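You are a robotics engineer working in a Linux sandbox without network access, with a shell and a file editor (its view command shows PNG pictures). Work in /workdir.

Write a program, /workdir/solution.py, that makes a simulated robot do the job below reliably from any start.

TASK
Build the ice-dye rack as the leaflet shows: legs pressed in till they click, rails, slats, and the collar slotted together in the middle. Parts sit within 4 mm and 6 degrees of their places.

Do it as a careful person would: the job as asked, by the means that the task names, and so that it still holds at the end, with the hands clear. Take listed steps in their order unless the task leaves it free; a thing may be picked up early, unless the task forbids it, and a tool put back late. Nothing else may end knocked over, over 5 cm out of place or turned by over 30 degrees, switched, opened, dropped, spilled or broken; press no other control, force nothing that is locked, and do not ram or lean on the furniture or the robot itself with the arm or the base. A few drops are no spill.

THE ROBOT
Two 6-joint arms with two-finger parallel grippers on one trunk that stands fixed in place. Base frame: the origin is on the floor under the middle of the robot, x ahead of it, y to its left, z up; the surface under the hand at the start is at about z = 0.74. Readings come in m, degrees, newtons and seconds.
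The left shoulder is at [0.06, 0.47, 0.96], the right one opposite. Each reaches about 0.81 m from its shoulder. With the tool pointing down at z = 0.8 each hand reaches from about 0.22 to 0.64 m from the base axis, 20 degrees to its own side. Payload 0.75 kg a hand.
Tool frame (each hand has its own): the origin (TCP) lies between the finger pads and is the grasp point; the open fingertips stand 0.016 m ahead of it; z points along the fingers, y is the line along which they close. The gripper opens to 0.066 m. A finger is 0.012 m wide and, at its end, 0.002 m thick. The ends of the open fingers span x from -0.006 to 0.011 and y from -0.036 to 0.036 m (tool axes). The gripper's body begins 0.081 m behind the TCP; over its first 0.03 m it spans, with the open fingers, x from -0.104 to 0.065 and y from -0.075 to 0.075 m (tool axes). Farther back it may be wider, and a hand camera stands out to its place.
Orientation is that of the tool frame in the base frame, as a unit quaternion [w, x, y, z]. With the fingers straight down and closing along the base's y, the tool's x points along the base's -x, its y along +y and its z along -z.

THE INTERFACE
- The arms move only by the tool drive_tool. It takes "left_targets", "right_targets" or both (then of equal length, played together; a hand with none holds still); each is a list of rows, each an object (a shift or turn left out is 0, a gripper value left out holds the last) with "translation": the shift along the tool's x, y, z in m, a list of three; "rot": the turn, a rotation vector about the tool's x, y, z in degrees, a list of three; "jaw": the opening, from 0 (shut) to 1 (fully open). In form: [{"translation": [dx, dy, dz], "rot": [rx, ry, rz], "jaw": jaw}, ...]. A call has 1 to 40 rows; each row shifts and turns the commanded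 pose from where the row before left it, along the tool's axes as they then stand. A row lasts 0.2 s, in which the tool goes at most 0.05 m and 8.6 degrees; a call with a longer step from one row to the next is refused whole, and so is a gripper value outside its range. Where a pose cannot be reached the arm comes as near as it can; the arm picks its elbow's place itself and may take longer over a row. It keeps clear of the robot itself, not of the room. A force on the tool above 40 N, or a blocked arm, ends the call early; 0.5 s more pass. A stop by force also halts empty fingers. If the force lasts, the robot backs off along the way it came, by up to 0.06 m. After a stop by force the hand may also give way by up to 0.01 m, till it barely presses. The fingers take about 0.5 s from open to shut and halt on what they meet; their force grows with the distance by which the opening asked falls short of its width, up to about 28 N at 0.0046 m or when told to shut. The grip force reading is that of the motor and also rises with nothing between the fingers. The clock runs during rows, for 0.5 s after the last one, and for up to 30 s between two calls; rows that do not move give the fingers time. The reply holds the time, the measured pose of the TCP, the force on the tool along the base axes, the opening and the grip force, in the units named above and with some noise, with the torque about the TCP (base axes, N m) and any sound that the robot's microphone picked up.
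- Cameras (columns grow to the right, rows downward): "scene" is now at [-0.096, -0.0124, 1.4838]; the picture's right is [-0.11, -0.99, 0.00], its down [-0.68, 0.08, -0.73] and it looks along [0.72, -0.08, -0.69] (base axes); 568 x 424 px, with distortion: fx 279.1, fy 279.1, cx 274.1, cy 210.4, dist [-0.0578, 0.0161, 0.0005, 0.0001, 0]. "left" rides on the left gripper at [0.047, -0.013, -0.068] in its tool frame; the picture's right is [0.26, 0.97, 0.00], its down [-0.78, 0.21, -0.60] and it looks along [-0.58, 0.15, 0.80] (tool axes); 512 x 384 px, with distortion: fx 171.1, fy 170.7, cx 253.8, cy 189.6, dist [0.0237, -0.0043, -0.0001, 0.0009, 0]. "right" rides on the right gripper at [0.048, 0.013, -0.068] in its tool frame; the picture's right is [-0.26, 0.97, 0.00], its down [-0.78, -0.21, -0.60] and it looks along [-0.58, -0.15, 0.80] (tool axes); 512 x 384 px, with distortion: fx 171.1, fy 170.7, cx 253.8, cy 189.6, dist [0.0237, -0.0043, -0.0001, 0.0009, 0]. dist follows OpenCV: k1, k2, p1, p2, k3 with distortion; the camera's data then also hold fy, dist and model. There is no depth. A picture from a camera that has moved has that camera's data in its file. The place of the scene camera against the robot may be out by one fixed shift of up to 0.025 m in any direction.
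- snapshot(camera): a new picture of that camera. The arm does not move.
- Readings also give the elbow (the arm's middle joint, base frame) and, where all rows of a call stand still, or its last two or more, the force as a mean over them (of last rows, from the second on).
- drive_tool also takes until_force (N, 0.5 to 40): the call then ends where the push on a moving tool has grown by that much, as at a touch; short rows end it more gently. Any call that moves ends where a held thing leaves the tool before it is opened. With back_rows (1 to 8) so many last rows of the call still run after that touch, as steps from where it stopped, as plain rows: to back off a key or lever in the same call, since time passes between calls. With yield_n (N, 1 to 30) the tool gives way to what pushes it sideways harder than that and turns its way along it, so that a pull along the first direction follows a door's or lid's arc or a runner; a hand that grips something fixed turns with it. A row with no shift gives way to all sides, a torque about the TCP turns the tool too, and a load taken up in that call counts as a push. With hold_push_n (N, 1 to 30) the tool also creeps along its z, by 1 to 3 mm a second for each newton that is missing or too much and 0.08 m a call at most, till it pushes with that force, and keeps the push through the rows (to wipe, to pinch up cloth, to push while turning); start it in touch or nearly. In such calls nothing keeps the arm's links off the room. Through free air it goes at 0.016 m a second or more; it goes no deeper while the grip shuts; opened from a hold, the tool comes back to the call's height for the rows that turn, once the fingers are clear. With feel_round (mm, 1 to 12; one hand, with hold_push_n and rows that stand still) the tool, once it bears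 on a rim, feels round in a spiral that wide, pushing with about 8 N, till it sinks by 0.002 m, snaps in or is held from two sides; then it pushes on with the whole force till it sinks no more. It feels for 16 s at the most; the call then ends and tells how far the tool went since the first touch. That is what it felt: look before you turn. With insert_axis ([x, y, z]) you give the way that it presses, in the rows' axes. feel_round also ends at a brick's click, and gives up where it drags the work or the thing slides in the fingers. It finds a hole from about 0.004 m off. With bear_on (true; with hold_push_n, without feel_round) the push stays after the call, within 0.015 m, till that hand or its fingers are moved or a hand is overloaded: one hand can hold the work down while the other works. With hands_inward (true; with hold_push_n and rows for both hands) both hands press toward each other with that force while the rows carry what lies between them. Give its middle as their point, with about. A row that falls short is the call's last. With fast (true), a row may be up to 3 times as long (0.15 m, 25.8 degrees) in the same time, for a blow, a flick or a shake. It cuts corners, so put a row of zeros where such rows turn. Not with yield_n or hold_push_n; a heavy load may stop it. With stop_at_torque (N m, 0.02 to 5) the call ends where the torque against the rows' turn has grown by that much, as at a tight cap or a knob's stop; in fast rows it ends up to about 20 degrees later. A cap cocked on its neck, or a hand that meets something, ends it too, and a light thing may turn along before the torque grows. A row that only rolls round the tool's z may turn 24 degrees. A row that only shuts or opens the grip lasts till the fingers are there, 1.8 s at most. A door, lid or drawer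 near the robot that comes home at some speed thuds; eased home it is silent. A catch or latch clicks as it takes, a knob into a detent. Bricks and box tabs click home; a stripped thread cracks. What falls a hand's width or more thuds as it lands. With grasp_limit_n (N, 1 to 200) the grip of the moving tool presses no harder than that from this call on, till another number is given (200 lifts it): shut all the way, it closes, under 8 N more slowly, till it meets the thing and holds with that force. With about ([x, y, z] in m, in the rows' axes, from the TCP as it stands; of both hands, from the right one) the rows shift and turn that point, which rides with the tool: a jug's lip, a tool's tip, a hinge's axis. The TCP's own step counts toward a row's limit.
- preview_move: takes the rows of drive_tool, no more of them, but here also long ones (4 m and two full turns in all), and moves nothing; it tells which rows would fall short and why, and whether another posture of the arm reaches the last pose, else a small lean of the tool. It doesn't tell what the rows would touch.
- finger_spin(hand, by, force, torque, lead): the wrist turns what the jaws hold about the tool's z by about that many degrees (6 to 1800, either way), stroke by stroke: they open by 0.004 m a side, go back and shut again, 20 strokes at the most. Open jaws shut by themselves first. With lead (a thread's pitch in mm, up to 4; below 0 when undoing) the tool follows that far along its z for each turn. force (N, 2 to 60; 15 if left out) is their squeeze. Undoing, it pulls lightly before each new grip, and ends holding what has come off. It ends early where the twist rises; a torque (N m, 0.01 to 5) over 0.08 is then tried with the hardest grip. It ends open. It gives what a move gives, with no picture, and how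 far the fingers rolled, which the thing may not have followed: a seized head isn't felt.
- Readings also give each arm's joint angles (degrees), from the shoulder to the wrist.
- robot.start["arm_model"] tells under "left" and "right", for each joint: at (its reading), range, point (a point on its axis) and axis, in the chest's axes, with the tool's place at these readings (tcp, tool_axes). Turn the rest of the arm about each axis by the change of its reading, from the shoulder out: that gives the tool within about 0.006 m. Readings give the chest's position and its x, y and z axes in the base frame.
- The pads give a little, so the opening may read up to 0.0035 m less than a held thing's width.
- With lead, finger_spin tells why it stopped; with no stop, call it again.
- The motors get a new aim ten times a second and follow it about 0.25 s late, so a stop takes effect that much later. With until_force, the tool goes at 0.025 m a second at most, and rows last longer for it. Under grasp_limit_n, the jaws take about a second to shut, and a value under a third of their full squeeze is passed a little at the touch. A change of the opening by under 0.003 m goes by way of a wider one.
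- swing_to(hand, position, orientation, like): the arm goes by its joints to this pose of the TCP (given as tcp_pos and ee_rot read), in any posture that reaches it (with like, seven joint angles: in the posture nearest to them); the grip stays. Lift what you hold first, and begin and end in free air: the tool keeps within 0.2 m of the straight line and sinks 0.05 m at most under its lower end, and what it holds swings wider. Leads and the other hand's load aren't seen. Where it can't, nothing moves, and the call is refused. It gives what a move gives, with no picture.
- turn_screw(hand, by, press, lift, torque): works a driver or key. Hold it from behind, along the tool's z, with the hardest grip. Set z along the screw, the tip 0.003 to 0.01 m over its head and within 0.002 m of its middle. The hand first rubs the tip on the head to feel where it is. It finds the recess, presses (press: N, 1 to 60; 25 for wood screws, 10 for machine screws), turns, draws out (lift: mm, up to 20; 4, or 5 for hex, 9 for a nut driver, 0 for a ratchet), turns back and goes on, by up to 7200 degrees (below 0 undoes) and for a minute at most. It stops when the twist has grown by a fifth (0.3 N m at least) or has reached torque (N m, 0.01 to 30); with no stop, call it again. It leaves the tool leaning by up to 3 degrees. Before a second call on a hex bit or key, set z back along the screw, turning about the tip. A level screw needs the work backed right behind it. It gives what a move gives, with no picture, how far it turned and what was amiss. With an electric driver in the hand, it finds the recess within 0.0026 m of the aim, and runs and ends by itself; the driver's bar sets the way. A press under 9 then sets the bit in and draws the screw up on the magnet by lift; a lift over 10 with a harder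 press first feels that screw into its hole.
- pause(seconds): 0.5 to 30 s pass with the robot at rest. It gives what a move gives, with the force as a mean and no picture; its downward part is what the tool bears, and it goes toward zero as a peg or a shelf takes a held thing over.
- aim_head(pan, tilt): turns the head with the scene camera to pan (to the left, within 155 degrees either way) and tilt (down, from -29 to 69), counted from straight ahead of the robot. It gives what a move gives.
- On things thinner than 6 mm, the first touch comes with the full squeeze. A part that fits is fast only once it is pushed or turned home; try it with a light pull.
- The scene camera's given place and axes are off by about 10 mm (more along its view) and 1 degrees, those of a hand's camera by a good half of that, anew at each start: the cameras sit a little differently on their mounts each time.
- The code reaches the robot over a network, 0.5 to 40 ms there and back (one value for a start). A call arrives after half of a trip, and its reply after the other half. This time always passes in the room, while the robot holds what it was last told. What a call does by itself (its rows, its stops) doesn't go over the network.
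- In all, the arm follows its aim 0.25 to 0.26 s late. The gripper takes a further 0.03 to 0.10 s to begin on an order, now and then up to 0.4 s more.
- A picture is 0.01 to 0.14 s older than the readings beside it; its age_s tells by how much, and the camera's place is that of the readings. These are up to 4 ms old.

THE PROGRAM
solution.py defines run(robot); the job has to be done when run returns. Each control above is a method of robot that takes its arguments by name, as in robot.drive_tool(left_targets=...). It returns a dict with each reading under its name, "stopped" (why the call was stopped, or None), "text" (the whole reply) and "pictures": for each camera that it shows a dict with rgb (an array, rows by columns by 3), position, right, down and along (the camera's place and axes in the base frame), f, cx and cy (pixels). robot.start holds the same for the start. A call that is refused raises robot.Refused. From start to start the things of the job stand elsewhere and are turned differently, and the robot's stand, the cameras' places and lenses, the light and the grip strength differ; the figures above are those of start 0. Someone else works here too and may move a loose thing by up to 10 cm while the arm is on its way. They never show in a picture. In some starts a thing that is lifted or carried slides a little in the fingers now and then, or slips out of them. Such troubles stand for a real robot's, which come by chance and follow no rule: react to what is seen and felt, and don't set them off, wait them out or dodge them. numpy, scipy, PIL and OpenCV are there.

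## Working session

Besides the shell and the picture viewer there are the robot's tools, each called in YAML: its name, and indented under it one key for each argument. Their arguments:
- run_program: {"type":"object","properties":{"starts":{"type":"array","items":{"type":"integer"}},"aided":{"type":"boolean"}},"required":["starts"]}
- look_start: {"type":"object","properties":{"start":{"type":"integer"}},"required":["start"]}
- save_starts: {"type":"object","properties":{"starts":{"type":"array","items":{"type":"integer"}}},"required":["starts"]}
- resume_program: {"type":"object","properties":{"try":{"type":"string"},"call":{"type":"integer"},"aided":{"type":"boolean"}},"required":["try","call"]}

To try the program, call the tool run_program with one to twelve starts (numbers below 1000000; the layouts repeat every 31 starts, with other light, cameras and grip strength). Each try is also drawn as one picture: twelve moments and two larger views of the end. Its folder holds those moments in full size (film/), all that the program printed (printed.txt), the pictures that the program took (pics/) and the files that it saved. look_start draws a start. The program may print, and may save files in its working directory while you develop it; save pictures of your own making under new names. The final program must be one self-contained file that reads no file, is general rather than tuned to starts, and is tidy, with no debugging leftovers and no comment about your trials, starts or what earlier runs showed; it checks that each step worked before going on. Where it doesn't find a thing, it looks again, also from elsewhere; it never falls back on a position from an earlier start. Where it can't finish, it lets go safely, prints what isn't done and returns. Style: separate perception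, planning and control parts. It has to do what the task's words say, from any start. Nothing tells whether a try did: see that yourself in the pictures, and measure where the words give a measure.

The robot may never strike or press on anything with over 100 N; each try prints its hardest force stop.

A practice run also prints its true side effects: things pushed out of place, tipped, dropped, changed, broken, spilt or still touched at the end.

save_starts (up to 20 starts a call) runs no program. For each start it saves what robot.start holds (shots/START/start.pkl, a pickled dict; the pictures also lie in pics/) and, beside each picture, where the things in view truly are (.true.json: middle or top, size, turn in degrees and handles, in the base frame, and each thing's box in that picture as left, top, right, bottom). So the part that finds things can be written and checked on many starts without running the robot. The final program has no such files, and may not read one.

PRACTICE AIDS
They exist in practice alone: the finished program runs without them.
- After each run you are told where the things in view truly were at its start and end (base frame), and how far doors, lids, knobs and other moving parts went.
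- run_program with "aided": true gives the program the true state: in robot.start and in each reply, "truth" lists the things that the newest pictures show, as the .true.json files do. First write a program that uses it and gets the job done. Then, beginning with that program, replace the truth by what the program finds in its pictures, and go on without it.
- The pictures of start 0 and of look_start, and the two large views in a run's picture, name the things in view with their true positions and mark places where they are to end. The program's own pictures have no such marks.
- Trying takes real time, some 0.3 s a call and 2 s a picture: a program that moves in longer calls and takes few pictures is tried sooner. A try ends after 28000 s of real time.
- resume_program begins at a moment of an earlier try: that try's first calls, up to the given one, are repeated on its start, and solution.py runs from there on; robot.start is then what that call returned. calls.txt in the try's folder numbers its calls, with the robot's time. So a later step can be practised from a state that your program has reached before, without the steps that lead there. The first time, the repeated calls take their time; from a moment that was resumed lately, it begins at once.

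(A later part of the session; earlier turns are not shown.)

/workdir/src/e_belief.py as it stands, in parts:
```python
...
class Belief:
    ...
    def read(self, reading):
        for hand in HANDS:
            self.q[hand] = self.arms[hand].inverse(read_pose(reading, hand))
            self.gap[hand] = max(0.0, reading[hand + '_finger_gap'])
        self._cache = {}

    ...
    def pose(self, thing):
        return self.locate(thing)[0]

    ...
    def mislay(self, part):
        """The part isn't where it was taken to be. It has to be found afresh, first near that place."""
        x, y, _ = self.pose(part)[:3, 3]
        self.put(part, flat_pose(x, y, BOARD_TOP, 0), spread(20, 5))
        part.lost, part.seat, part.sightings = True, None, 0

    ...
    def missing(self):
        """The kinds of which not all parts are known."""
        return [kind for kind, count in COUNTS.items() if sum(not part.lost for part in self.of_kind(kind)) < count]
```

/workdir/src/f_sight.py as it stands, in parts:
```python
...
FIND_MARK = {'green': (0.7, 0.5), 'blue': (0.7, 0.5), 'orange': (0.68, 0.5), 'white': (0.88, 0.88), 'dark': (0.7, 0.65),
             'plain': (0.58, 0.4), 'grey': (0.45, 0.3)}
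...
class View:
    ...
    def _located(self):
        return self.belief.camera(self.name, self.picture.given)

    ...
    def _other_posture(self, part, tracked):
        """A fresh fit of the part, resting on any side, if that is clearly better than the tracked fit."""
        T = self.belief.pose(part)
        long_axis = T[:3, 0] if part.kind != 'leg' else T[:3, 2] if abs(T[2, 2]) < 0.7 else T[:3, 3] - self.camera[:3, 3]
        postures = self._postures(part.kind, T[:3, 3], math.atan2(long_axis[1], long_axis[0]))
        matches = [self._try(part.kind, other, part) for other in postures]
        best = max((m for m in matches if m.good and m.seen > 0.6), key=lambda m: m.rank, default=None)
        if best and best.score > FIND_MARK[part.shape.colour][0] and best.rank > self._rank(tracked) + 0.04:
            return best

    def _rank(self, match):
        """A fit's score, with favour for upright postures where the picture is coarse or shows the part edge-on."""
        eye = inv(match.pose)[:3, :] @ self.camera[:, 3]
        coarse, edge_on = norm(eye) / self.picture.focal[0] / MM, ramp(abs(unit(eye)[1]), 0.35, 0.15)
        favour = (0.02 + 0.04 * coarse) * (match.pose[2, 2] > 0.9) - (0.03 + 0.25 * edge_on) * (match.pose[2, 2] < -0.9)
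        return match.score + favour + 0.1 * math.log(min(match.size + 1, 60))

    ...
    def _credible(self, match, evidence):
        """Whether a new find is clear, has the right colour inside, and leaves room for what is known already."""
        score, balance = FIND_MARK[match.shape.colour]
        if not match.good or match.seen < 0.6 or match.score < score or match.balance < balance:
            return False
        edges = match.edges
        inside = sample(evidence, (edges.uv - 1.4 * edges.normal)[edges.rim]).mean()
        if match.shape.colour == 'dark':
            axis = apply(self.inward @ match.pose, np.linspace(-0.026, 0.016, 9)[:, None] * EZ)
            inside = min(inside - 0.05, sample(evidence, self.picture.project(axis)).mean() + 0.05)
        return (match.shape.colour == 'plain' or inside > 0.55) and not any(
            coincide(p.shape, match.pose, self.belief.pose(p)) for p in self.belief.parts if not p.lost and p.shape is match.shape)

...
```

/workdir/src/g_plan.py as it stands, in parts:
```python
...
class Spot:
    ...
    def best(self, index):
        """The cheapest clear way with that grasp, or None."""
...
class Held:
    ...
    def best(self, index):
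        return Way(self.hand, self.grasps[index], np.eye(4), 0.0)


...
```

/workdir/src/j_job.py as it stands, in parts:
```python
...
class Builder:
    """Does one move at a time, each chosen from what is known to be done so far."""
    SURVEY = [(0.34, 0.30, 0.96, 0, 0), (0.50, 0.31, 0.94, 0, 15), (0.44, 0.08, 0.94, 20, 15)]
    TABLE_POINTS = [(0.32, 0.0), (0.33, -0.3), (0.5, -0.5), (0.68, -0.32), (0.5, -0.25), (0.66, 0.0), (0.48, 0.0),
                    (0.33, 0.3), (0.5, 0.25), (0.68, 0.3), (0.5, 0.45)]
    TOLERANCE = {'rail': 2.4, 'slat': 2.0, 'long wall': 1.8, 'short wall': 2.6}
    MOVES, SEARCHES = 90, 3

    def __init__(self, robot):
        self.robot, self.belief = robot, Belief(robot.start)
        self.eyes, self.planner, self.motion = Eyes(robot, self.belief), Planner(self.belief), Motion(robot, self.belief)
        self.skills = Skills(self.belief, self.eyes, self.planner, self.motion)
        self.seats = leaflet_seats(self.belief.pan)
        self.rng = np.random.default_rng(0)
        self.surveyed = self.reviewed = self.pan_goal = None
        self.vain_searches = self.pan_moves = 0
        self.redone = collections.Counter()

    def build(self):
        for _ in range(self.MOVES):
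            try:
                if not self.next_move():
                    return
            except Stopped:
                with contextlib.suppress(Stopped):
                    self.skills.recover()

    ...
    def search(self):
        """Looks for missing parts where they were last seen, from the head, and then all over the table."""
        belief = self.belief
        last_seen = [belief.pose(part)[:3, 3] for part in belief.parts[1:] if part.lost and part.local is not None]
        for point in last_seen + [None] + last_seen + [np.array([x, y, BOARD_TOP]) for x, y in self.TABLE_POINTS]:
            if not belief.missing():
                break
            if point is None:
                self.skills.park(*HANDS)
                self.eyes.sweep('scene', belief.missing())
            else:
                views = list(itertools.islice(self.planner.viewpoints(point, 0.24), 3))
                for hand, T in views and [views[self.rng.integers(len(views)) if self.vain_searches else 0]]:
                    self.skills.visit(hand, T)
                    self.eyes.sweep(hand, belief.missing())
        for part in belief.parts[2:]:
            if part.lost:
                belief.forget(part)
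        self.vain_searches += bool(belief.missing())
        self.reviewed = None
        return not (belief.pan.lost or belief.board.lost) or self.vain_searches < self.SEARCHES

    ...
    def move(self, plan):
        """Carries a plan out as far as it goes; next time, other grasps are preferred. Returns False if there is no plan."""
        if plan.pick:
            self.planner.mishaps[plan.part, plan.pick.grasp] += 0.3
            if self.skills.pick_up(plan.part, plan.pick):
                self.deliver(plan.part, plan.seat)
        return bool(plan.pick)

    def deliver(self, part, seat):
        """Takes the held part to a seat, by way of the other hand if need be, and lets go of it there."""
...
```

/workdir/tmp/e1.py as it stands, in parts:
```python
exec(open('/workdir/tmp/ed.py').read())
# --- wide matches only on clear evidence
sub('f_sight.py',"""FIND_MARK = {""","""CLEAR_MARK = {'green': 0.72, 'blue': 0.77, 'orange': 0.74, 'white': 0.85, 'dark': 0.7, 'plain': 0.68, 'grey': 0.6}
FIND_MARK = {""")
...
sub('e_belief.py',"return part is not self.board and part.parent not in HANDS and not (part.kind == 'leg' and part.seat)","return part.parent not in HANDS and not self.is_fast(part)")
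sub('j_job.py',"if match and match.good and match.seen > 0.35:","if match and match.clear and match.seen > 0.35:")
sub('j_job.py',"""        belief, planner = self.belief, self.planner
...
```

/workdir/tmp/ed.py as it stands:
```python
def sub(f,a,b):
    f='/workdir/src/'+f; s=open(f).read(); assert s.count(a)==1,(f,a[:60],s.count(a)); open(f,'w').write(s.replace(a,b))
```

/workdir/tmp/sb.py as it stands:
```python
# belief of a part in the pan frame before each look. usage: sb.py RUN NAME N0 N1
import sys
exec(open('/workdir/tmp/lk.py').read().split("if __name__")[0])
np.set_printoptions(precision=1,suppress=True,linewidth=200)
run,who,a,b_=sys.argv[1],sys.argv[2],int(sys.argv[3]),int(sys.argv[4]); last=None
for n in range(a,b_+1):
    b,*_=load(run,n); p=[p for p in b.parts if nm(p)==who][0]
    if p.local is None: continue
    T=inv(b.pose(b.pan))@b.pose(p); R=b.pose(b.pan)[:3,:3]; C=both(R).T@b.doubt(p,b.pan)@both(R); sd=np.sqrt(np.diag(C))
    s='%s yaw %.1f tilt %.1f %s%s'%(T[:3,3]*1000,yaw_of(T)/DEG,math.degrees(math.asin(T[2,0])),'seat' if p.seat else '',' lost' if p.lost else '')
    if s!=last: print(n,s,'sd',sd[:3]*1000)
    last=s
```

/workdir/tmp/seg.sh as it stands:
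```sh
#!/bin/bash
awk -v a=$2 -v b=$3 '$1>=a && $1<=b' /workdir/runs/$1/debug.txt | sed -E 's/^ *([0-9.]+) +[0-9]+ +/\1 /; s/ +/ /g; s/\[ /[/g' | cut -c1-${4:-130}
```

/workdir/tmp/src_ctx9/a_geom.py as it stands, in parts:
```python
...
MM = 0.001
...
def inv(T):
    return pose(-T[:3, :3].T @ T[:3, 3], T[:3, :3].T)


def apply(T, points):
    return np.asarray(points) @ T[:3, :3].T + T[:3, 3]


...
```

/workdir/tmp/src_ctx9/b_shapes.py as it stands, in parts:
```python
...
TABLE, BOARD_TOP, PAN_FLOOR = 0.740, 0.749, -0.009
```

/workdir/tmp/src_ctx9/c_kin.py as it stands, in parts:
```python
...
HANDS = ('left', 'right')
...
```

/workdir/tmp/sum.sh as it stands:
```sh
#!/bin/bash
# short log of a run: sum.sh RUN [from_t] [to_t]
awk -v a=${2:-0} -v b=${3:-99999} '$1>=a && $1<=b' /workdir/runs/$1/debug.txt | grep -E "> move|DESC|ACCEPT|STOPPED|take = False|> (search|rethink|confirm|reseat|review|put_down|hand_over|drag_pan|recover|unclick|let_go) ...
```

run_program:
  starts: [67,82,87,88,90,92,63,65]
  aided: true

```text
start 67: the program ran to its end; ended at 843 s after 724 calls; force stops 0; side effects: none; picture: runs/022_start67/film.png
truly, at the start (base frame, m): drip pan middle [0.464, -0.046, 0.761], turned -101.0 degrees; notched rail middle [0.302, 0.307, 0.76], turned -76.0 degrees; notched rail middle [0.372, 0.24, 0.76], turned -90.0 degrees; rack slat middle [0.44, 0.416, 0.752], turned 158.0 degrees; rack slat middle [0.507, 0.29, 0.761], turned -90.0 degrees; rack slat middle [0.507, 0.245, 0.761], turned -90.0 degrees; rack slat middle [0.507, 0.2, 0.761], turned -90.0 degrees; rack slat middle [0.507, 0.155, 0.761], turned -90.0 degrees; long collar wall middle [0.317, -0.092, 0.769], turned 93.0 degrees; short collar wall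 middle [0.312, -0.323, 0.769], turned 68.0 degrees; long collar wall middle [0.388, -0.361, 0.769], turned 79.0 degrees; short collar wall middle [0.498, -0.39, 0.769], turned -117.0 degrees; rack leg middle [0.616, -0.137, 0.781], turned -48.0 degrees; rack leg middle [0.281, -0.055, 0.781], turned -91.0 degrees; rack leg middle [0.658, -0.344, 0.749], turned 91.0 degrees; rack leg middle [0.454, -0.262, 0.781], turned 19.0 degrees
truly, at the end (base frame, m): drip pan middle [0.465, -0.047, 0.761], turned -101.0 degrees; notched rail middle [0.531, -0.059, 0.821], turned 79.0 degrees; notched rail middle [0.398, -0.035, 0.821], turned 79.0 degrees; rack slat middle [0.454, -0.117, 0.83], turned -100.0 degrees; rack slat middle [0.478, 0.024, 0.83], turned 80.0 degrees; rack slat middle [0.473, -0.011, 0.83], turned -100.0 degrees; rack slat middle [0.464, -0.047, 0.83], turned -100.0 degrees; rack slat middle [0.457, -0.082, 0.83], turned -100.0 degrees; long collar wall middle [0.419, -0.038, 0.856], turned -101.0 degrees; short collar wall middle [0.452, -0.112, 0.856], turned 169.0 degrees; long collar wall middle [0.509, -0.056, 0.856], turned -101.0 degrees; short collar wall middle [0.476, 0.017, 0.856], turned -11.0 degrees; rack leg middle [0.417, 0.069, 0.791], turned -18.0 degrees; rack leg middle [0.512, -0.163, 0.791], turned -76.0 degrees; rack leg middle [0.378, -0.138, 0.791], turned 43.0 degrees; rack leg middle [0.551, 0.044, 0.791], turned 142.0 degrees
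The rack is built.

start 82: the program ran to its end; ended at 564 s after 431 calls; force stops 0; side effects: none; picture: runs/022_start82/film.png
truly, at the start (base frame, m): drip pan middle [0.436, -0.068, 0.761], turned -2.0 degrees; notched rail middle [0.317, 0.24, 0.76], turned -90.0 degrees; notched rail middle [0.372, 0.24, 0.76], turned -90.0 degrees; rack slat middle [0.507, 0.335, 0.761], turned -90.0 degrees; rack slat middle [0.507, 0.29, 0.761], turned -90.0 degrees; rack slat middle [0.579, 0.239, 0.76], turned -98.0 degrees; rack slat middle [0.507, 0.2, 0.761], turned -90.0 degrees; rack slat middle [0.507, 0.155, 0.761], turned -90.0 degrees; long collar wall middle [0.422, -0.378, 0.769], turned -178.0 degrees; short collar wall middle [0.441, -0.193, 0.769], turned 3.0 degrees; long collar wall middle [0.444, -0.341, 0.769], turned -179.0 degrees; short collar wall middle [0.424, -0.469, 0.765], turned 153.0 degrees; rack leg middle [0.297, -0.287, 0.781], turned -98.0 degrees; rack leg middle [0.431, -0.244, 0.781], turned -179.0 degrees; rack leg middle [0.534, -0.4, 0.781], turned -90.0 degrees; rack leg middle [0.663, -0.36, 0.749], turned -92.0 degrees
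truly, at the end (base frame, m): drip pan middle [0.437, -0.067, 0.761], turned -2.0 degrees; notched rail middle [0.318, 0.24, 0.76], turned -90.0 degrees; notched rail middle [0.373, 0.24, 0.76], turned -90.0 degrees; rack slat middle [0.508, 0.335, 0.761], turned -90.0 degrees; rack slat middle [0.508, 0.29, 0.761], turned -90.0 degrees; rack slat middle [0.579, 0.239, 0.76], turned -98.0 degrees; rack slat middle [0.508, 0.2, 0.761], turned -90.0 degrees; rack slat middle [0.508, 0.155, 0.761], turned -90.0 degrees; long collar wall middle [0.422, -0.378, 0.769], turned -178.0 degrees; short collar wall middle [0.441, -0.193, 0.769], turned 4.0 degrees; long collar wall middle [0.444, -0.341, 0.769], turned -179.0 degrees; short collar wall middle [0.424, -0.469, 0.765], turned 153.0 degrees; rack leg middle [0.544, -0.003, 0.791], turned 141.0 degrees; rack leg middle [0.334, 0.004, 0.791], turned -110.0 degrees; rack leg middle [0.33, -0.132, 0.791], turned -31.0 degrees; rack leg middle [0.539, -0.139, 0.791], turned -62.0 degrees
Not done: 2 x rail, 5 x slat, 2 x long wall, 2 x short wall

start 87: the program ran to its end; ended at 762 s after 679 calls; force stops 0; side effects: none; picture: runs/022_start87/film.png
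truly, at the start (base frame, m): drip pan middle [0.477, -0.085, 0.761], turned -90.0 degrees; notched rail middle [0.31, 0.112, 0.76], turned -82.0 degrees; notched rail middle [0.372, 0.19, 0.76], turned -90.0 degrees; rack slat middle [0.507, 0.285, 0.761], turned -90.0 degrees; rack slat middle [0.507, 0.24, 0.761], turned -90.0 degrees; rack slat middle [0.507, 0.195, 0.761], turned -90.0 degrees; rack slat middle [0.507, 0.15, 0.761], turned -90.0 degrees; rack slat middle [0.507, 0.105, 0.761], turned -90.0 degrees; long collar wall middle [0.439, -0.411, 0.769], turned 1.0 degrees; short collar wall middle [0.283, -0.189, 0.769], turned 93.0 degrees; long collar wall middle [0.285, -0.449, 0.769], turned 84.0 degrees; short collar wall middle [0.641, -0.374, 0.767], turned 173.0 degrees; rack leg middle [0.595, -0.276, 0.781], turned 105.0 degrees; rack leg middle [0.494, -0.529, 0.749], turned -177.0 degrees; rack leg middle [0.434, -0.311, 0.781], turned 86.0 degrees; rack leg middle [0.324, -0.325, 0.781], turned 164.0 degrees
truly, at the end (base frame, m): drip pan middle [0.401, -0.09, 0.761], turned -90.0 degrees; notched rail middle [0.469, -0.09, 0.821], turned -90.0 degrees; notched rail middle [0.333, -0.09, 0.821], turned 90.0 degrees; rack slat middle [0.402, -0.018, 0.83], turned 90.0 degrees; rack slat middle [0.402, -0.054, 0.83], turned -90.0 degrees; rack slat middle [0.4, -0.09, 0.83], turned -90.0 degrees; rack slat middle [0.4, -0.126, 0.83], turned 90.0 degrees; rack slat middle [0.402, -0.162, 0.83], turned 90.0 degrees; long collar wall middle [0.448, -0.09, 0.856], turned 90.0 degrees; short collar wall middle [0.402, -0.024, 0.856], turned 180.0 degrees; long collar wall middle [0.356, -0.09, 0.856], turned 91.0 degrees; short collar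 wall middle [0.403, -0.155, 0.856], turned -180.0 degrees; rack leg middle [0.469, 0.015, 0.791], turned -180.0 degrees; rack leg middle [0.469, -0.195, 0.791], turned 5.0 degrees; rack leg middle [0.333, 0.016, 0.791], turned 176.0 degrees; rack leg middle [0.333, -0.194, 0.791], turned 179.0 degrees
The rack is built.

start 88: the program ran to its end; ended at 828 s after 747 calls; force stops 0; side effects: none; picture: runs/022_start88/film.png
truly, at the start (base frame, m): drip pan middle [0.477, -0.035, 0.761], turned -90.0 degrees; notched rail middle [0.323, 0.213, 0.76], turned -98.0 degrees; notched rail middle [0.257, 0.132, 0.751], turned -91.0 degrees; rack slat middle [0.444, 0.393, 0.753], turned 147.0 degrees; rack slat middle [0.508, 0.29, 0.761], turned -90.0 degrees; rack slat middle [0.508, 0.245, 0.761], turned -90.0 degrees; rack slat middle [0.508, 0.2, 0.761], turned -90.0 degrees; rack slat middle [0.507, 0.155, 0.761], turned -90.0 degrees; long collar wall middle [0.325, -0.367, 0.769], turned -76.0 degrees; short collar wall middle [0.52, -0.266, 0.769], turned 85.0 degrees; long collar wall middle [0.287, -0.144, 0.769], turned 104.0 degrees; short collar wall middle [0.658, -0.369, 0.745], turned -91.0 degrees; rack leg middle [0.404, -0.373, 0.781], turned 12.0 degrees; rack leg middle [0.344, 0.008, 0.781], turned 13.0 degrees; rack leg middle [0.617, -0.234, 0.781], turned -67.0 degrees; rack leg middle [0.354, -0.098, 0.781], turned -23.0 degrees
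truly, at the end (base frame, m): drip pan middle [0.382, -0.024, 0.761], turned -91.0 degrees; notched rail middle [0.45, -0.025, 0.821], turned 89.0 degrees; notched rail middle [0.315, -0.023, 0.821], turned -91.0 degrees; rack slat middle [0.382, -0.096, 0.83], turned 89.0 degrees; rack slat middle [0.383, 0.012, 0.83], turned -91.0 degrees; rack slat middle [0.383, -0.024, 0.83], turned -91.0 degrees; rack slat middle [0.384, 0.048, 0.83], turned -91.0 degrees; rack slat middle [0.382, -0.06, 0.83], turned -91.0 degrees; long collar wall middle [0.336, -0.024, 0.856], turned 89.0 degrees; short collar wall middle [0.384, 0.042, 0.856], turned -1.0 degrees; long collar wall middle [0.428, -0.026, 0.856], turned 89.0 degrees; short collar wall middle [0.381, -0.091, 0.856], turned -1.0 degrees; rack leg middle [0.312, -0.128, 0.791], turned 40.0 degrees; rack leg middle [0.316, 0.082, 0.791], turned 145.0 degrees; rack leg middle [0.452, 0.079, 0.791], turned 5.0 degrees; rack leg middle [0.448, -0.131, 0.791], turned 36.0 degrees
The rack is built.

start 90: the program ran to its end; ended at 764 s after 678 calls; force stops 0; side effects: none; picture: runs/022_start90/film.png
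truly, at the start (base frame, m): drip pan middle [0.477, 0.015, 0.761], turned -90.0 degrees; notched rail middle [0.326, 0.332, 0.76], turned 90.0 degrees; notched rail middle [0.372, 0.29, 0.76], turned -90.0 degrees; rack slat middle [0.507, 0.385, 0.761], turned -90.0 degrees; rack slat middle [0.507, 0.34, 0.761], turned -90.0 degrees; rack slat middle [0.507, 0.295, 0.761], turned -90.0 degrees; rack slat middle [0.493, 0.253, 0.761], turned -88.0 degrees; rack slat middle [0.512, 0.194, 0.759], turned 102.0 degrees; long collar wall middle [0.337, -0.372, 0.769], turned -102.0 degrees; short collar wall middle [0.495, -0.317, 0.769], turned -149.0 degrees; long collar wall middle [0.443, -0.185, 0.769], turned -10.0 degrees; short collar wall middle [0.664, -0.284, 0.745], turned -83.0 degrees; rack leg middle [0.451, -0.442, 0.772], turned 169.0 degrees; rack leg middle [0.335, -0.244, 0.781], turned 59.0 degrees; rack leg middle [0.616, -0.015, 0.781], turned -105.0 degrees; rack leg middle [0.307, -0.075, 0.781], turned -151.0 degrees
truly, at the end (base frame, m): drip pan middle [0.384, -0.001, 0.761], turned -90.0 degrees; notched rail middle [0.453, -0.001, 0.821], turned -90.0 degrees; notched rail middle [0.316, -0.001, 0.821], turned -90.0 degrees; rack slat middle [0.385, -0.073, 0.83], turned 90.0 degrees; rack slat middle [0.384, -0.037, 0.83], turned 90.0 degrees; rack slat middle [0.385, 0.035, 0.83], turned -90.0 degrees; rack slat middle [0.384, 0.071, 0.83], turned -90.0 degrees; rack slat middle [0.383, -0.001, 0.83], turned 90.0 degrees; long collar wall middle [0.43, -0.002, 0.856], turned 90.0 degrees; short collar wall middle [0.385, 0.064, 0.856], turned 0.0 degrees; long collar wall middle [0.338, -0.001, 0.856], turned 90.0 degrees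; short collar wall middle [0.384, -0.068, 0.856], turned -1.0 degrees; rack leg middle [0.452, 0.104, 0.791], turned 19.0 degrees; rack leg middle [0.315, -0.106, 0.791], turned 74.0 degrees; rack leg middle [0.451, -0.106, 0.791], turned 165.0 degrees; rack leg middle [0.316, 0.104, 0.791], turned 75.0 degrees
The rack is built.

start 92: the program ran to its end; ended at 733 s after 665 calls; force stops 0; side effects: none; picture: runs/022_start92/film.png
truly, at the start (base frame, m): drip pan middle [0.477, -0.035, 0.761], turned -90.0 degrees; notched rail middle [0.299, 0.143, 0.76], turned -78.0 degrees; notched rail middle [0.372, 0.24, 0.76], turned -90.0 degrees; rack slat middle [0.507, 0.335, 0.761], turned -90.0 degrees; rack slat middle [0.507, 0.29, 0.761], turned -90.0 degrees; rack slat middle [0.507, 0.245, 0.761], turned -90.0 degrees; rack slat middle [0.507, 0.2, 0.761], turned -90.0 degrees; rack slat middle [0.484, 0.145, 0.761], turned 94.0 degrees; long collar wall middle [0.295, -0.355, 0.769], turned -103.0 degrees; short collar wall middle [0.517, -0.34, 0.769], turned -180.0 degrees; long collar wall middle [0.388, -0.393, 0.769], turned 102.0 degrees; short collar wall middle [0.517, -0.4, 0.769], turned -180.0 degrees; rack leg middle [0.475, -0.438, 0.781], turned -46.0 degrees; rack leg middle [0.633, -0.286, 0.772], turned -154.0 degrees; rack leg middle [0.331, -0.234, 0.781], turned -172.0 degrees; rack leg middle [0.657, -0.323, 0.749], turned -87.0 degrees
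truly, at the end (base frame, m): drip pan middle [0.382, -0.037, 0.761], turned -90.0 degrees; notched rail middle [0.45, -0.037, 0.821], turned 90.0 degrees; notched rail middle [0.315, -0.038, 0.821], turned -90.0 degrees; rack slat middle [0.385, -0.074, 0.83], turned 91.0 degrees; rack slat middle [0.383, 0.034, 0.83], turned -90.0 degrees; rack slat middle [0.382, -0.038, 0.83], turned -90.0 degrees; rack slat middle [0.383, -0.002, 0.83], turned -89.0 degrees; rack slat middle [0.381, -0.11, 0.83], turned -89.0 degrees; long collar wall middle [0.336, -0.037, 0.856], turned -90.0 degrees; short collar wall middle [0.382, -0.103, 0.856], turned 180.0 degrees; long collar wall middle [0.428, -0.037, 0.856], turned 90.0 degrees; short collar wall middle [0.383, 0.029, 0.856], turned 0.0 degrees; rack leg middle [0.313, 0.067, 0.791], turned -43.0 degrees; rack leg middle [0.314, -0.143, 0.791], turned 40.0 degrees; rack leg middle [0.45, 0.068, 0.791], turned -82.0 degrees; rack leg middle [0.45, -0.142, 0.791], turned -49.0 degrees
The rack is built.

start 63: the program ran to its end; ended at 721 s after 659 calls; force stops 0; side effects: none; picture: runs/022_start63/film.png
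truly, at the start (base frame, m): drip pan middle [0.527, -0.135, 0.761], turned -90.0 degrees; notched rail middle [0.359, 0.106, 0.76], turned -106.0 degrees; notched rail middle [0.422, 0.14, 0.76], turned -90.0 degrees; rack slat middle [0.557, 0.235, 0.761], turned -90.0 degrees; rack slat middle [0.557, 0.19, 0.761], turned -90.0 degrees; rack slat middle [0.557, 0.145, 0.761], turned -90.0 degrees; rack slat middle [0.557, 0.1, 0.761], turned -90.0 degrees; rack slat middle [0.557, 0.055, 0.761], turned -90.0 degrees; long collar wall middle [0.468, -0.397, 0.769], turned -8.0 degrees; short collar wall middle [0.652, -0.437, 0.769], turned 162.0 degrees; long collar wall middle [0.35, -0.3, 0.769], turned 88.0 degrees; short collar wall middle [0.521, -0.527, 0.769], turned 174.0 degrees; rack leg middle [0.381, -0.232, 0.781], turned -170.0 degrees; rack leg middle [0.656, -0.174, 0.781], turned -127.0 degrees; rack leg middle [0.617, -0.532, 0.781], turned -179.0 degrees; rack leg middle [0.41, -0.354, 0.781], turned 42.0 degrees
truly, at the end (base frame, m): drip pan middle [0.466, -0.137, 0.761], turned -91.0 degrees; notched rail middle [0.535, -0.138, 0.821], turned -91.0 degrees; notched rail middle [0.399, -0.136, 0.821], turned -91.0 degrees; rack slat middle [0.468, -0.065, 0.83], turned -91.0 degrees; rack slat middle [0.468, -0.101, 0.83], turned 89.0 degrees; rack slat middle [0.466, -0.137, 0.83], turned 89.0 degrees; rack slat middle [0.464, -0.208, 0.83], turned 89.0 degrees; rack slat middle [0.466, -0.172, 0.83], turned 89.0 degrees; long collar wall middle [0.513, -0.139, 0.856], turned -91.0 degrees; short collar wall middle [0.468, -0.072, 0.856], turned 178.0 degrees; long collar wall middle [0.421, -0.137, 0.856], turned 89.0 degrees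; short collar wall middle [0.466, -0.204, 0.856], turned 178.0 degrees; rack leg middle [0.537, -0.034, 0.791], turned -80.0 degrees; rack leg middle [0.396, -0.241, 0.791], turned 172.0 degrees; rack leg middle [0.532, -0.244, 0.791], turned -150.0 degrees; rack leg middle [0.401, -0.031, 0.791], turned -32.0 degrees
The rack is built.

start 65: the program ran to its end; ended at 720 s after 657 calls; force stops 0; side effects: none; picture: runs/022_start65/film.png
truly, at the start (base frame, m): drip pan middle [0.477, -0.035, 0.761], turned -90.0 degrees; notched rail middle [0.31, 0.287, 0.76], turned 86.0 degrees; notched rail middle [0.372, 0.24, 0.76], turned -90.0 degrees; rack slat middle [0.507, 0.335, 0.761], turned -90.0 degrees; rack slat middle [0.507, 0.29, 0.761], turned -90.0 degrees; rack slat middle [0.507, 0.245, 0.761], turned -90.0 degrees; rack slat middle [0.507, 0.2, 0.761], turned -90.0 degrees; rack slat middle [0.507, 0.155, 0.761], turned -90.0 degrees; long collar wall middle [0.332, -0.011, 0.769], turned 90.0 degrees; short collar wall middle [0.586, -0.349, 0.769], turned -155.0 degrees; long collar wall middle [0.363, -0.353, 0.769], turned -64.0 degrees; short collar wall middle [0.474, -0.406, 0.769], turned -70.0 degrees; rack leg middle [0.546, -0.429, 0.781], turned 169.0 degrees; rack leg middle [0.292, 0.005, 0.781], turned 145.0 degrees; rack leg middle [0.341, -0.221, 0.781], turned 4.0 degrees; rack leg middle [0.716, -0.285, 0.772], turned -81.0 degrees
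truly, at the end (base frame, m): drip pan middle [0.383, -0.023, 0.761], turned -90.0 degrees; notched rail middle [0.452, -0.024, 0.821], turned -90.0 degrees; notched rail middle [0.316, -0.023, 0.821], turned -90.0 degrees; rack slat middle [0.385, -0.06, 0.83], turned 90.0 degrees; rack slat middle [0.384, 0.049, 0.83], turned -90.0 degrees; rack slat middle [0.383, -0.024, 0.83], turned -90.0 degrees; rack slat middle [0.384, 0.012, 0.83], turned -90.0 degrees; rack slat middle [0.384, -0.096, 0.83], turned -90.0 degrees; long collar wall middle [0.338, -0.023, 0.856], turned -90.0 degrees; short collar wall middle [0.384, -0.089, 0.856], turned 180.0 degrees; long collar wall middle [0.43, -0.023, 0.856], turned 90.0 degrees; short collar wall middle [0.383, 0.042, 0.856], turned 180.0 degrees; rack leg middle [0.315, 0.082, 0.791], turned -117.0 degrees; rack leg middle [0.451, 0.082, 0.791], turned 82.0 degrees; rack leg middle [0.315, -0.128, 0.791], turned 19.0 degrees; rack leg middle [0.451, -0.128, 0.791], turned -22.0 degrees
The rack is built.
```

```bash
cd /workdir; tmp/sum.sh 022_start82 | head -60; python3 tmp/fe.py 022_start{67,87,88,90,92,63,65}
```

```text
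44 > search
44 MOVE c0.0 le19 r 0 -> r 0 seat(leg -105 68)
75 D True h -0.1 beside 1.0 ['snap']
79 ACCEPT? le19 [-0.   0.2  0. ] 0.2 mm 0.3 deg
79 MOVE c0.7 le20 r 45 -> r 45 seat(leg 105 68)
107 D True h 0.3 beside 0.5 ['snap']
111 ACCEPT? le20 [-0.   0.  -0.1] 0.1 mm 0.1 deg
111 MOVE c0.0 le18 r 0 -> r 0 seat(leg -105 -68)
138 D True h -0.9 beside 0.6 ['snap']
142 ACCEPT? le18 [ 0.  0. -0.] 0.0 mm 0.1 deg
142 > search
144 MOVE c3.8 le17 r -15 -> r -15 seat(leg 394 -284)
173 MOVE c0.8 le17 r 45 -> r 45 seat(leg 105 -68)
202 D True h 0.5 beside 1.2 ['snap']
206 ACCEPT? le17 [ 0.  0. -0.] 0.0 mm 0.1 deg
206 > search
211 > review 3
217 > search
219 > review 3
226 > search
228 > review 3
234 > search
236 > review 3
244 > search
245 > review 3
252 > search
254 > review 3
260 > search
262 > review 3
269 > search
271 > review 3
278 > search
280 > review 3
286 > search
288 > review 3
295 > search
297 > review 3
303 > search
306 > review 3
313 > search
315 > review 3
321 > search
323 > review 3
330 > search
332 > review 3
338 > search
341 > review 3
348 > search
349 > review 3
356 > search
358 > review 3
364 > search
366 > review 3
373 > search
376 > review 3
382 > search
384 > review 3
391 > search
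393 > review 3
399 > search
022_start67 ra2 1.2(0.9) ra3 0.9(0.7) lo4 1.5(0.6) lo5 1.2(0.6) sh7 1.6(0.9) sh8 1.1(0.5) sl10 0.8(0.7) sl11 1.6(1.1) sl12 1.2(0.4) sl13 1.6(1.4) sl14 2.5(2.8)
022_start87 ra2 0.7(0.7) ra3 0.7(0.8) lo4 1.2(2.1) lo5 1.2(1.4) sh7 1.1(1.2) sh8 2.5(1.2) sl10 1.4(0.9) sl11 1.1(0.8) sl12 1.2(1.2) sl13 1.2(0.9) sl14 1.2(0.7)
022_start88 ra2 0.8(1.0) ra3 1.3(0.8) lo4 1.3(0.6) lo5 1.2(0.5) sh7 1.3(1.5) sh8 1.0(0.4) sl10 0.8(0.6) sl11 1.2(0.9) sl12 1.0(1.1) sl13 0.9(0.2) sl14 1.6(1.6)
022_start90 ra2 0.7(2.1) ra3 1.2(1.0) lo4 1.1(1.0) lo5 0.7(0.5) sh7 1.2(1.1) sh8 1.4(2.2) sl10 1.1(1.6) sl11 0.7(0.8) sl12 1.2(0.6) sl13 0.7(0.4) sl14 1.4(1.5)
022_start92 ra2 1.4(1.1) ra3 0.7(0.6) lo4 0.7(0.8) lo5 0.7(0.3) sh7 1.4(1.6) sh8 0.7(1.5) sl10 1.8(1.6) sl11 3.1(1.5) sl12 1.7(0.8) sl13 1.2(0.9) sl14 1.8(1.0)
022_start63 ra2 1.3(0.9) ra3 1.4(0.9) lo4 1.6(2.1) lo5 1.5(0.7) sh7 1.3(1.1) sh8 2.0(1.5) sl10 1.4(0.7) sl11 0.7(0.6) sl12 1.5(1.0) sl13 1.2(1.0) sl14 0.8(0.5)
022_start65 ra2 1.2(1.3) ra3 1.6(1.2) lo4 1.2(0.4) lo5 1.2(0.6) sh7 1.2(1.0) sh8 1.2(0.5) sl10 1.2(1.2) sl11 1.6(1.6) sl12 1.6(1.1) sl13 2.3(1.7) sl14 1.2(1.1)
rail 14 true mean [-0.2 -0.4 -0.7] sd [0.5 0.6 0. ] belief-true mean [ 0.3 -0.1  0.2] sd [0.4 0.5 0.4] max [1.1 0.9 1.2]
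long wall 14 true mean [-0.4 -0.3 -0.7] sd [0.5 0.7 0. ] belief-true mean [0.3 0.  0.7] sd [0.7 0.4 0.6] max [2.1 0.9 2.3]
short wall 14 true mean [-0.4 -0.5 -0.7] sd [0.6 0.8 0. ] belief-true mean [0.1 0.1 0.5] sd [0.7 0.5 0.2] max [1.5 1.  1. ]
slat 35 true mean [-0.1 -0.5 -0.7] sd [0.6 1.  0. ] belief-true mean [0.1 0.1 0.4] sd [0.5 0.5 0.1] max [1.  1.4 0.7]
```

```bash
cd /workdir && tmp/seg.sh 022_start82 205 230 260; 
```

```text
206.5 look 32 right pa1:0.69/0.4 d[0.7 -0.1 0.3] [0.1 0.1 -0. ] le17:0.84/0.7 d[0.5 -0. 0.2] [0.1 0.2 -0.1] le19:0.87/0.7 le20:0.90/0.7
206.5 < release = 
206.5 ACCEPT? le17 [0. 0. -0.] 0.0 mm 0.1 deg
206.5 < move = True
206.5 > search
206.5 ANCHOR right adrift moved [0.3 0.1 0.5]
211.2 look 33 right bo0:0.94/0.4 d[-0.2 1.6 -1.5] [-0.2 -0.1 -0. ] pa1:0.76/0.7 d[-0.1 1.6 -1.3] [-0.1 -0.1 -0.2] lo4:0.93/0.7 lo5:0.85/0.9 sh7:0.82/0.6 sh8:0.90/1.0 le17:0.76/0.8 le18:0.85/0.8 le20:0.87/0.8
211.2 < search = True
211.2 > review 3
214.8 look 34 right bo0:0.86/0.3 d[0.2 -1.3 0. ] [0.1 0. -0.1] pa1:0.83/0.7 d[-0. -1.6 0. ] [0.1 0. -0.2] sh8:0.00/1.0 LOST sl13:0.97/0.8 le17:0.85/0.8 le18:0.84/0.4 le19:0.87/0.8
217.8 look 35 right bo0:0.80/0.3 d[1.2 0.6 0.7] [-0.1 0.1 0.2] pa1:0.80/0.7 d[1.1 0.8 0.7] [-0.1 0.1 0.2] lo5:0.88/0.1 sh8:0.04/1.0 LOST sl13:0.97/0.9 le18:0.73/1.0 le20:0.91/0.7
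217.8 > search
219.7 look 36 right bo0:0.93/0.4 d[-0.1 0.3 -0.4] [0. -0.1 -0. ] pa1:0.76/0.7 d[0.1 -0. -0.3] [0. -0.1 -0. ] lo4:0.90/0.7 lo5:0.87/0.9 sh7:0.84/0.6 sh8:0.90/1.0 le17:0.81/0.8 le18:0.84/0.8 le20:0.87/0.8
219.7 < search = True
219.7 > review 3
223.3 look 37 right bo0:0.80/0.3 d[0.1 -1. -0.4] [0.1 0. -0.1] pa1:0.83/0.7 d[0. -1.1 -0.4] [0.1 0. -0.2] sh8:0.00/1.0 LOST sl13:0.94/0.8 le17:0.86/0.8 le18:0.85/0.4 le19:0.87/0.8
226.4 look 38 right bo0:0.80/0.3 d[0.8 0.5 0.7] [-0.1 0.1 0.1] pa1:0.81/0.7 d[0.8 0.6 0.7] [-0.1 0.1 0.2] lo5:0.83/0.0 sh8:0.04/1.0 LOST sl13:0.97/0.9 le18:0.76/1.0 le20:0.91/0.7
226.4 > search
228.2 look 39 right bo0:0.94/0.4 d[0.2 -0.1 0. ] [0.1 0. 0. ] pa1:0.80/0.7 d[0.3 -0.3 0.1] [0.1 0. 0. ] lo4:0.92/0.7 lo5:0.86/0.9 sh7:0.83/0.7 sh8:0.90/1.0 le17:0.76/0.8 le18:0.84/0.8 le20:0.85/0.8
228.2 < search = True
228.2 > review 3
```

```bash
cd /workdir && grep -E "look.*sh[789]" runs/022_start82/debug.txt | head -24 | sed -E 's/^ *([0-9.]+) +[0-9]+ +look ([0-9]+) (\w+)/\2 \3/; s/ d\[[^]]*\] \[[^]]*\]//g; s/ (bo|pa|ra|lo|sl|le)[0-9]+:[^ ]+( bad| LOST)?//g' | tr '\n' ';'; timeout 200 python3 tmp/sb.py 022_start82 sh8 2 37; S=1 timeout 200 python3 tmp/lk.py 022_start82 33 34
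```

```text
1 scene sh7:0.88/1.0 sh8:0.78/1.0;3 right sh7:0.75/0.3 sh8:0.76/0.9;5 right sh7:0.96/0.5 sh8:0.46/0.3 bad;6 left sh8:0.50/0.5 bad;7 right sh8:0.95/0.8;8 right sh8:0.59/1.0 bad;9 right sh8:0.68/0.8;13 right sh8:0.83/0.5;18 right sh7:0.92/0.4;19 right sh7:0.93/0.4;20 right sh8:0.36/1.0 LOST;23 right sh7:0.85/0.9 sh8:0.92/1.0;26 right sh8:0.58/0.5 bad sh7:0.69/0.1;27 right sh8:0.60/0.5 bad sh7:0.90/0.2;28 right sh8:0.72/0.7 sh7:0.89/0.4;29 right sh8:0.62/1.0 LOST;33 right sh7:0.82/0.6 sh8:0.90/1.0;34 right sh8:0.00/1.0 LOST;35 right sh8:0.04/1.0 LOST;36 right sh7:0.84/0.6 sh8:0.90/1.0;37 right sh8:0.00/1.0 LOST;38 right sh8:0.04/1.0 LOST;39 right sh7:0.83/0.7 sh8:0.90/1.0;40 right sh8:0.00/1.0 LOST;2 [   9.8 -119.3    6.2] yaw 6.0 tilt 0.9  sd [4.1 1.9 5. ]
3 [   9.5 -119.9    6.4] yaw 6.0 tilt 0.9  sd [4.1 1.9 5. ]
4 [   7.1 -133.     9.2] yaw 5.8 tilt -1.5  sd [1.9 1.9 4.7]
5 [   7.3 -133.     9.2] yaw 5.8 tilt -1.5  sd [1.9 1.9 4.7]
6 [   8.4 -131.8    9.7] yaw 5.6 tilt -1.6  sd [1.7 1.6 4.7]
7 [   8.4 -131.7    9.7] yaw 5.6 tilt -1.6  sd [1.7 1.6 4.7]
8 [   8.  -124.4    9.4] yaw 5.0 tilt 0.1  sd [0.7 0.8 1.6]
9 [   8.6 -124.8    8.5] yaw 5.0 tilt 0.0  sd [0.4 0.3 0.5]
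10 [   8.4 -124.8    8.5] yaw 5.0 tilt 0.1  sd [0.3 0.3 0.4]
11 [   8.5 -124.8    8.4] yaw 5.0 tilt 0.1  sd [0.3 0.3 0.4]
13 [   8.3 -125.5    8.4] yaw 5.1 tilt 0.0  sd [0.6 0.5 0.4]
14 [   8.4 -125.5    8.4] yaw 5.1 tilt 0.0  sd [0.6 0.4 0.4]
16 [   8.6 -125.7    8.5] yaw 5.2 tilt 0.0  sd [0.5 0.3 0.4]
18 [   8.6 -126.3    8.5] yaw 5.2 tilt 0.0  sd [0.7 0.5 0.4]
19 [   8.5 -126.3    8.5] yaw 5.2 tilt 0.0  sd [0.7 0.5 0.4]
21 [   8.6 -126.4    8.5] yaw 5.3 tilt 0.0  lost sd [0.5 0.4 0.4]
22 [   8.7 -126.4    8.5] yaw 5.3 tilt 0.0  lost sd [1.5 1.2 0.4]
23 [   8.9 -126.4    8.5] yaw 5.4 tilt 0.0  lost sd [0.6 0.5 0.4]
24 [   8.9 -126.     8.4] yaw 5.4 tilt -0.0  sd [0.4 0.3 0.3]
27 [   8.9 -125.9    8.4] yaw 5.5 tilt 0.0  sd [1.5 1.2 0.3]
28 [   9.  -126.     8.4] yaw 5.5 tilt 0.0  sd [0.6 0.6 0.3]
29 [  16.7 -120.    -5.8] yaw 4.8 tilt 0.9  sd [2.9 2.1 2.6]
30 [  16.8 -120.    -5.8] yaw 4.8 tilt 0.9  lost sd [2.9 2.1 2.6]
31 [  16.8 -119.8   -5.8] yaw 4.8 tilt 0.9  lost sd [2.8 2.1 2.6]
32 [  16.9 -119.8   -5.8] yaw 4.8 tilt 0.9  lost sd [3.2 2.4 2.6]
33 [  16.9 -119.5   -5.8] yaw 4.8 tilt 0.9  lost sd [2.9 2.2 2.6]
34 [  17.7 -120.2   -5.1] yaw 5.5 tilt -0.1  sd [0.9 0.5 0.8]
35 [  17.5 -120.3   -5.2] yaw 5.4 tilt -0.1  lost sd [0.9 0.5 0.8]
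36 [  17.6 -120.4   -5.2] yaw 5.4 tilt -0.1  lost sd [0.9 0.5 0.8]
37 [  17.7 -120.4   -5. ] yaw 5.4 tilt -0.1  sd [0.8 0.4 0.8]
33 right bo0:0.94/0.4 pa1:0.76/0.7 lo4:0.93/0.7 lo5:0.85/0.9 sh7:0.82/0.6 sh8:0.90/1.0 le17:0.76/0.8 le18:0.85/0.8 le20:0.87/0.8
34 right bo0:0.86/0.3 pa1:0.83/0.7 sh8:0.00/1.0! sl13:0.97/0.8 le17:0.85/0.8 le18:0.84/0.4 le19:0.87/0.8
```

View /workdir/tmp/a.png

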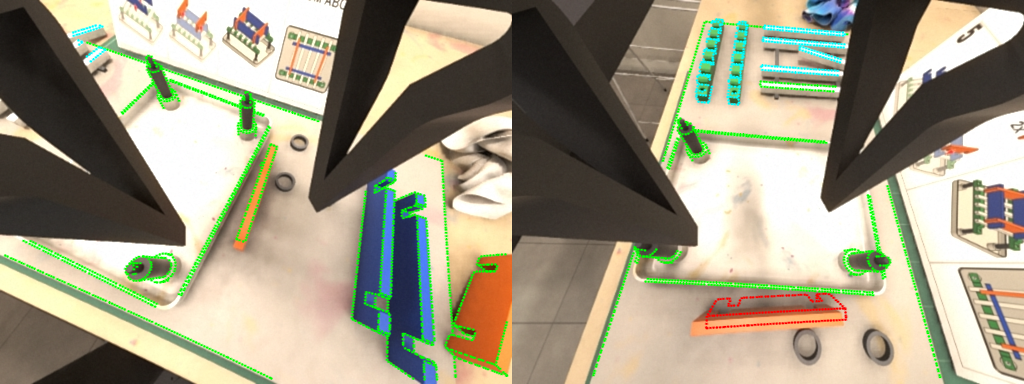

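```bash
cd /workdir && cat > tmp/e2.py <<'EOF'
exec(open('/workdir/tmp/ed.py').read())
sub('f_sight.py',"""        best = max((m for m in matches if m.good and m.seen > 0.6), key=lambda m: m.rank, default=None)
        if best and best.score > FIND_MARK[part.shape.colour][0] and best.rank > self._rank(tracked) + 0.04:
            return best
""",'''        best = max((m for m in matches if m.clear and m.seen > 0.6 and not self._sunk(m)), key=lambda m: m.rank, default=None)
        if best and best.rank > self._rank(tracked) + 0.04:
            return best

    def _sunk(self, match):
        """Whether a fit puts a part deeper into the board or the table than the camera's own doubt explains."""
        board, J = self.belief.board, self._located()[1]
        on_board = not board.lost and (np.abs(apply(inv(self.belief.pose(board)), match.pose[:3, 3])) < board.shape.half - 0.01)[:2].all()
        floor = (BOARD_TOP if on_board else TABLE) - 5 * MM - 2 * math.sqrt(J[2] @ self.belief.P @ J[2])
        return self.name in HANDS and match.shape is not board.shape and apply(match.pose, match.shape.corners)[:, 2].min() < floor
''')
sub('f_sight.py',"or match.score < score or match.balance < balance:","or match.score < score or match.balance < balance or self._sunk(match):")
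sub('j_job.py',"""        last_seen = [belief.pose(part)[:3, 3] for part in belief.parts[1:] if part.lost and part.local is not None]
""","""        lost = [part for part in belief.parts[1:] if part.lost and part.local is not None]
        last_seen = [belief.pose(part)[:3, 3] for part in lost]
        self.losses.update(lost)
        elusive = [part for part in lost if self.losses[part] % 2 == 0 and part is not belief.pan]
        for part in elusive:
            belief.mislay(part)
""")
sub('j_job.py',"if self.vain_searches else 0]]:","if self.vain_searches or elusive else 0]]:")
sub('j_job.py',"""        self.vain_searches += bool(belief.missing())
        self.reviewed = None
""","""        self.vain_searches += bool(belief.missing())
""")
sub('j_job.py',"        self.redone = collections.Counter()\n","        self.redone, self.losses = collections.Counter(), collections.Counter()\n")
sub('j_job.py',"""            except Stopped:
                with""","""            except Stopped:
                self.reviewed = None
                with""")
sub('j_job.py',"""                self.deliver(plan.part, plan.seat)
        return bool""","""                self.deliver(plan.part, plan.seat)
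            if plan.part.lost:
                self.reviewed = None
        return bool""")
sub('j_job.py',"""        self.pan_moves = 0
        return self.search()""","""        self.pan_moves, self.reviewed = 0, None
        return self.search()""")
sub('j_job.py',"MOVES, SEARCHES = 90, 3","MOVES, SEARCHES = 150, 3")
EOF
python3 tmp/e2.py; for s in 67 87 88 90 92 63 65; do echo "== $s"; tmp/sum.sh 022_start$s | grep -vE "D True|ACCEPT|MOVE|review" | cut -c1-50 | sed -E 's/plan c.*//; s/seat\(.*//; s/stopped in row.*hand\)//' | tr '\n' ';'; echo; done
```

```text
== 67
43 > search;126 > hand_over le18 ;175 < take = False;175 > search;185 < take = False;185 > search;198 < take = False;198 > search;208 < take = False;208 > search;222 < take = False;222 > search;232 < take = False;232 > search;245 < take = False;245 > search;262 < take = False;262 > search;274 < take = False;274 > search;330 > hand_over ra2 ;382 > search;383 STOPPED : the held;383 > recover;387 > search;406 < take = False;462 > hand_over sl14 ;502 > confirm sl14 ;536 > confirm sl11 ;544 > reseat sl11 ;782 > confirm sh7 ;
== 87
45 > search;103 > drag_pan ;220 < take = False;357 > hand_over sl10 ;406 > confirm sl10 ;411 > reseat sl10 ;443 > hand_over sl14 ;726 D False h 19.9 beside 1.9 [];
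== 88
44 > search;74 > search;136 < take = False;160 > drag_pan ;274 D False h 12.1 beside 3.1 [];472 > confirm sl12 ;479 > reseat sl12 ;497 > confirm sl12 ;499 > reseat sl12 ;753 > hand_over sh7 ;
== 90
44 > search;69 > drag_pan ;589 > confirm sh8 ;598 > reseat sh8 ;633 STOPPED : the hel;633 > recover;638 > search;674 > hand_over sh7 ;727 D False h 44.5 beside 6.3 [];
== 92
43 > search;71 > drag_pan ;120 D False h 13.0 beside 2.4 [];219 > hand_over le20 ;362 > hand_over sl10 ;407 > confirm sl10 ;443 > confirm sl11 ;717 > confirm sl11 ;
== 63
45 > search;73 > drag_pan ;302 > hand_over sl13 ;364 > hand_over sl12 ;408 > confirm sl12 ;427 > hand_over sl11 ;487 > hand_over sl10 ;674 > confirm sh7 ;
== 65
44 > search;99 > drag_pan ;213 < take = False;213 > search;371 > confirm sl11 ;386 > reseat sl11 ;650 > confirm sh8 ;659 > confirm sl10 ;
```

```bash
cd /workdir && tmp/seg.sh 022_start67 166 300 200 | grep -E "move plan|look|grip|take =" | sed -E 's/ (bo|pa|ra|lo|sl|sh)[0-9]+:[^ ]+( bad| LOST)?( d\[[^]]*\] \[[^]]*\])?//g' | cut -c1-150 | head -50
```

```text
172.7 look 26 right le20:0.49/1.0 bad d[-0.1 0.7 -0.4] [-0. 0.1 0.2] le19:0.89/0.8
174.2 look 27 right le20:0.46/1.0 LOST d[0. -0.3 -0.5] [0. 0. 0.] le17:0.86/0.8
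175.5 < take = False
177.8 look 28 right le19:0.87/0.8 le20:0.47/1.0 LOST
181.3 look 29 scene le17:0
181.3 > move plan c0.1 le20 r[site [0.7 0. 13. ] lean -15 open 40 c0.0] -> r[site [0.7 0. 13. ] lean -15 open 40 c0.0] seat(leg -105 -68)
185.2 look 30 right le20:0.50/1.0 LOST d[0.4 0.5 0.5] [-0.1 0.1 -0.1] le19:0.85/0.7
185.2 < take = False
188.7 look 31 right le19:0.87/0.8 le20:0.49/1.0 LOST
192.2 look 32 scene le17:0
192.2 > move plan c0.1 le20 r[site [3.1 0. 12. ] lean 15 open 40 c0.0] -> r[site [3.1 0. 12. ] lean 15 open 40 c0.0] seat(leg -105 -68)
196.0 look 33 right le20:0.55/1.0 bad d[0.6 0.8 -0.4] [0.1 -0.2 -0. ] le18:0.85/0.8 le17:0.89/0.8
197.5 look 34 right le20:0.38/1.0 LOST d[0.1 0.1 -0.1] [0. 0.1 -0. ]
198.8 < take = False
201.3 look 35 right le19:0.85/0.8 le20:0.53/1.0 LOST
204.8 look 36 scene le17:0
204.8 > move plan c0.3 le20 r[site [4.5 0. 11.9] lean 30 open 40 c0.0] -> r[site [4.5 0. 11.9] lean 30 open 40 c0.0] seat(leg -105 -68)
208.5 look 37 right le20:0.33/1.0 LOST d[0.4 0.4 -0.6] [0.1 -0.2 -0. ] le18:0.84/0.7
208.5 < take = False
211.4 look 38 right le19:0.86/0.8 le20:0.53/1.0 LOST
214.9 look 39 scene le17:0
214.9 > move plan c0.3 le20 r[site [2. 0. 11.] lean 0 open 40 c0.0] -> r[site [2. 0. 11.] lean 0 open 40 c0.0] seat(leg -105 -68)
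219.7 look 40 right le20:0.50/1.0 bad d[0.4 0. -0. ] [0. 0.1 -0.1] le19:0.86/0.8
221.2 look 41 right le20:0.38/1.0 LOST d[0.1 -0.3 -0.2] [-0. 0. 0.1] le17:0.90/0.8
222.6 < take = False
224.9 look 42 right le19:0.85/0.8 le20:0.48/1.0 LOST
228.5 look 43 scene le17:0
228.5 > move plan c0.4 le20 r[site [0.7 0. 13. ] lean -15 open 40 c0.0] -> r[site [0.7 0. 13. ] lean -15 open 40 c0.0] seat(leg -105 -68)
232.6 look 44 right le20:0.47/1.0 LOST d[0.1 0.4 0.2] [-0.1 0. -0.1] le19:0.82/0.8
232.6 < take = False
235.4 look 45 right le19:0.85/0.8 le20:0.53/1.0 LOST
238.9 look 46 scene le17:0
238.9 > move plan c0.4 le20 r[site [3.1 0. 12. ] lean 15 open 40 c0.0] -> r[site [3.1 0. 12. ] lean 15 open 40 c0.0] seat(leg -105 -68)
243.0 look 47 right le20:0.46/1.0 bad d[0.5 0.4 0.1] [0.1 -0.1 -0.1] le18:0.80/0.7 le17:0.86/0.8
244.5 look 48 right le20:0.41/1.0 LOST d[0.1 0. -0.2] [-0. 0. 0.]
245.9 < take = False
249.2 look 49 right le19:0.87/0.8 le20:0.51/1.0 LOST
252.9 look 50 scene le17:0
252.9 > move plan c0.4 le20 r[site [-1.1 0. 13.9] lean -30 open 40 c0.1] -> r[site [-1.1 0. 13.9] lean -30 open 40 c0.0] seat(leg -105 -68)
259.5 look 51 right le20:0.53/1.0 bad d[1.1 -0.6 0.4] [-0. 0.2 -0.1]
261.0 look 52 right le20:0.43/0.9 LOST d[0.1 -0.3 -0.3] [0. -0. -0.]
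262.4 < take = False
266.9 look 53 right le19:0.85/0.8 le20:0.55/1.0 LOST
270.6 look 54 scene le17:0
270.6 > move plan c0.6 le20 r[site [4.5 0. 11.9] lean 30 open 40 c0.0] -> r[site [4.5 0. 11.9] lean 30 open 40 c0.0] seat(leg -105 -68)
274.6 look 55 right le20:0.36/1.0 LOST d[0.7 0.4 -0.3] [0.1 -0.1 -0.1] le18:0.80/0.7
274.6 < take = False
278.3 look 56 right le19:0.85/0.8 le20:0.50/1.0 LOST
282.0 look 57 scene le17:0
282.0 > move plan c0.6 le20 r[site [2. 0. 11.] lean 0 open 40 c0.0] -> r[site [2. 0. 11.] lean 0 open 40 c0.0] seat(leg -105 -68)
```

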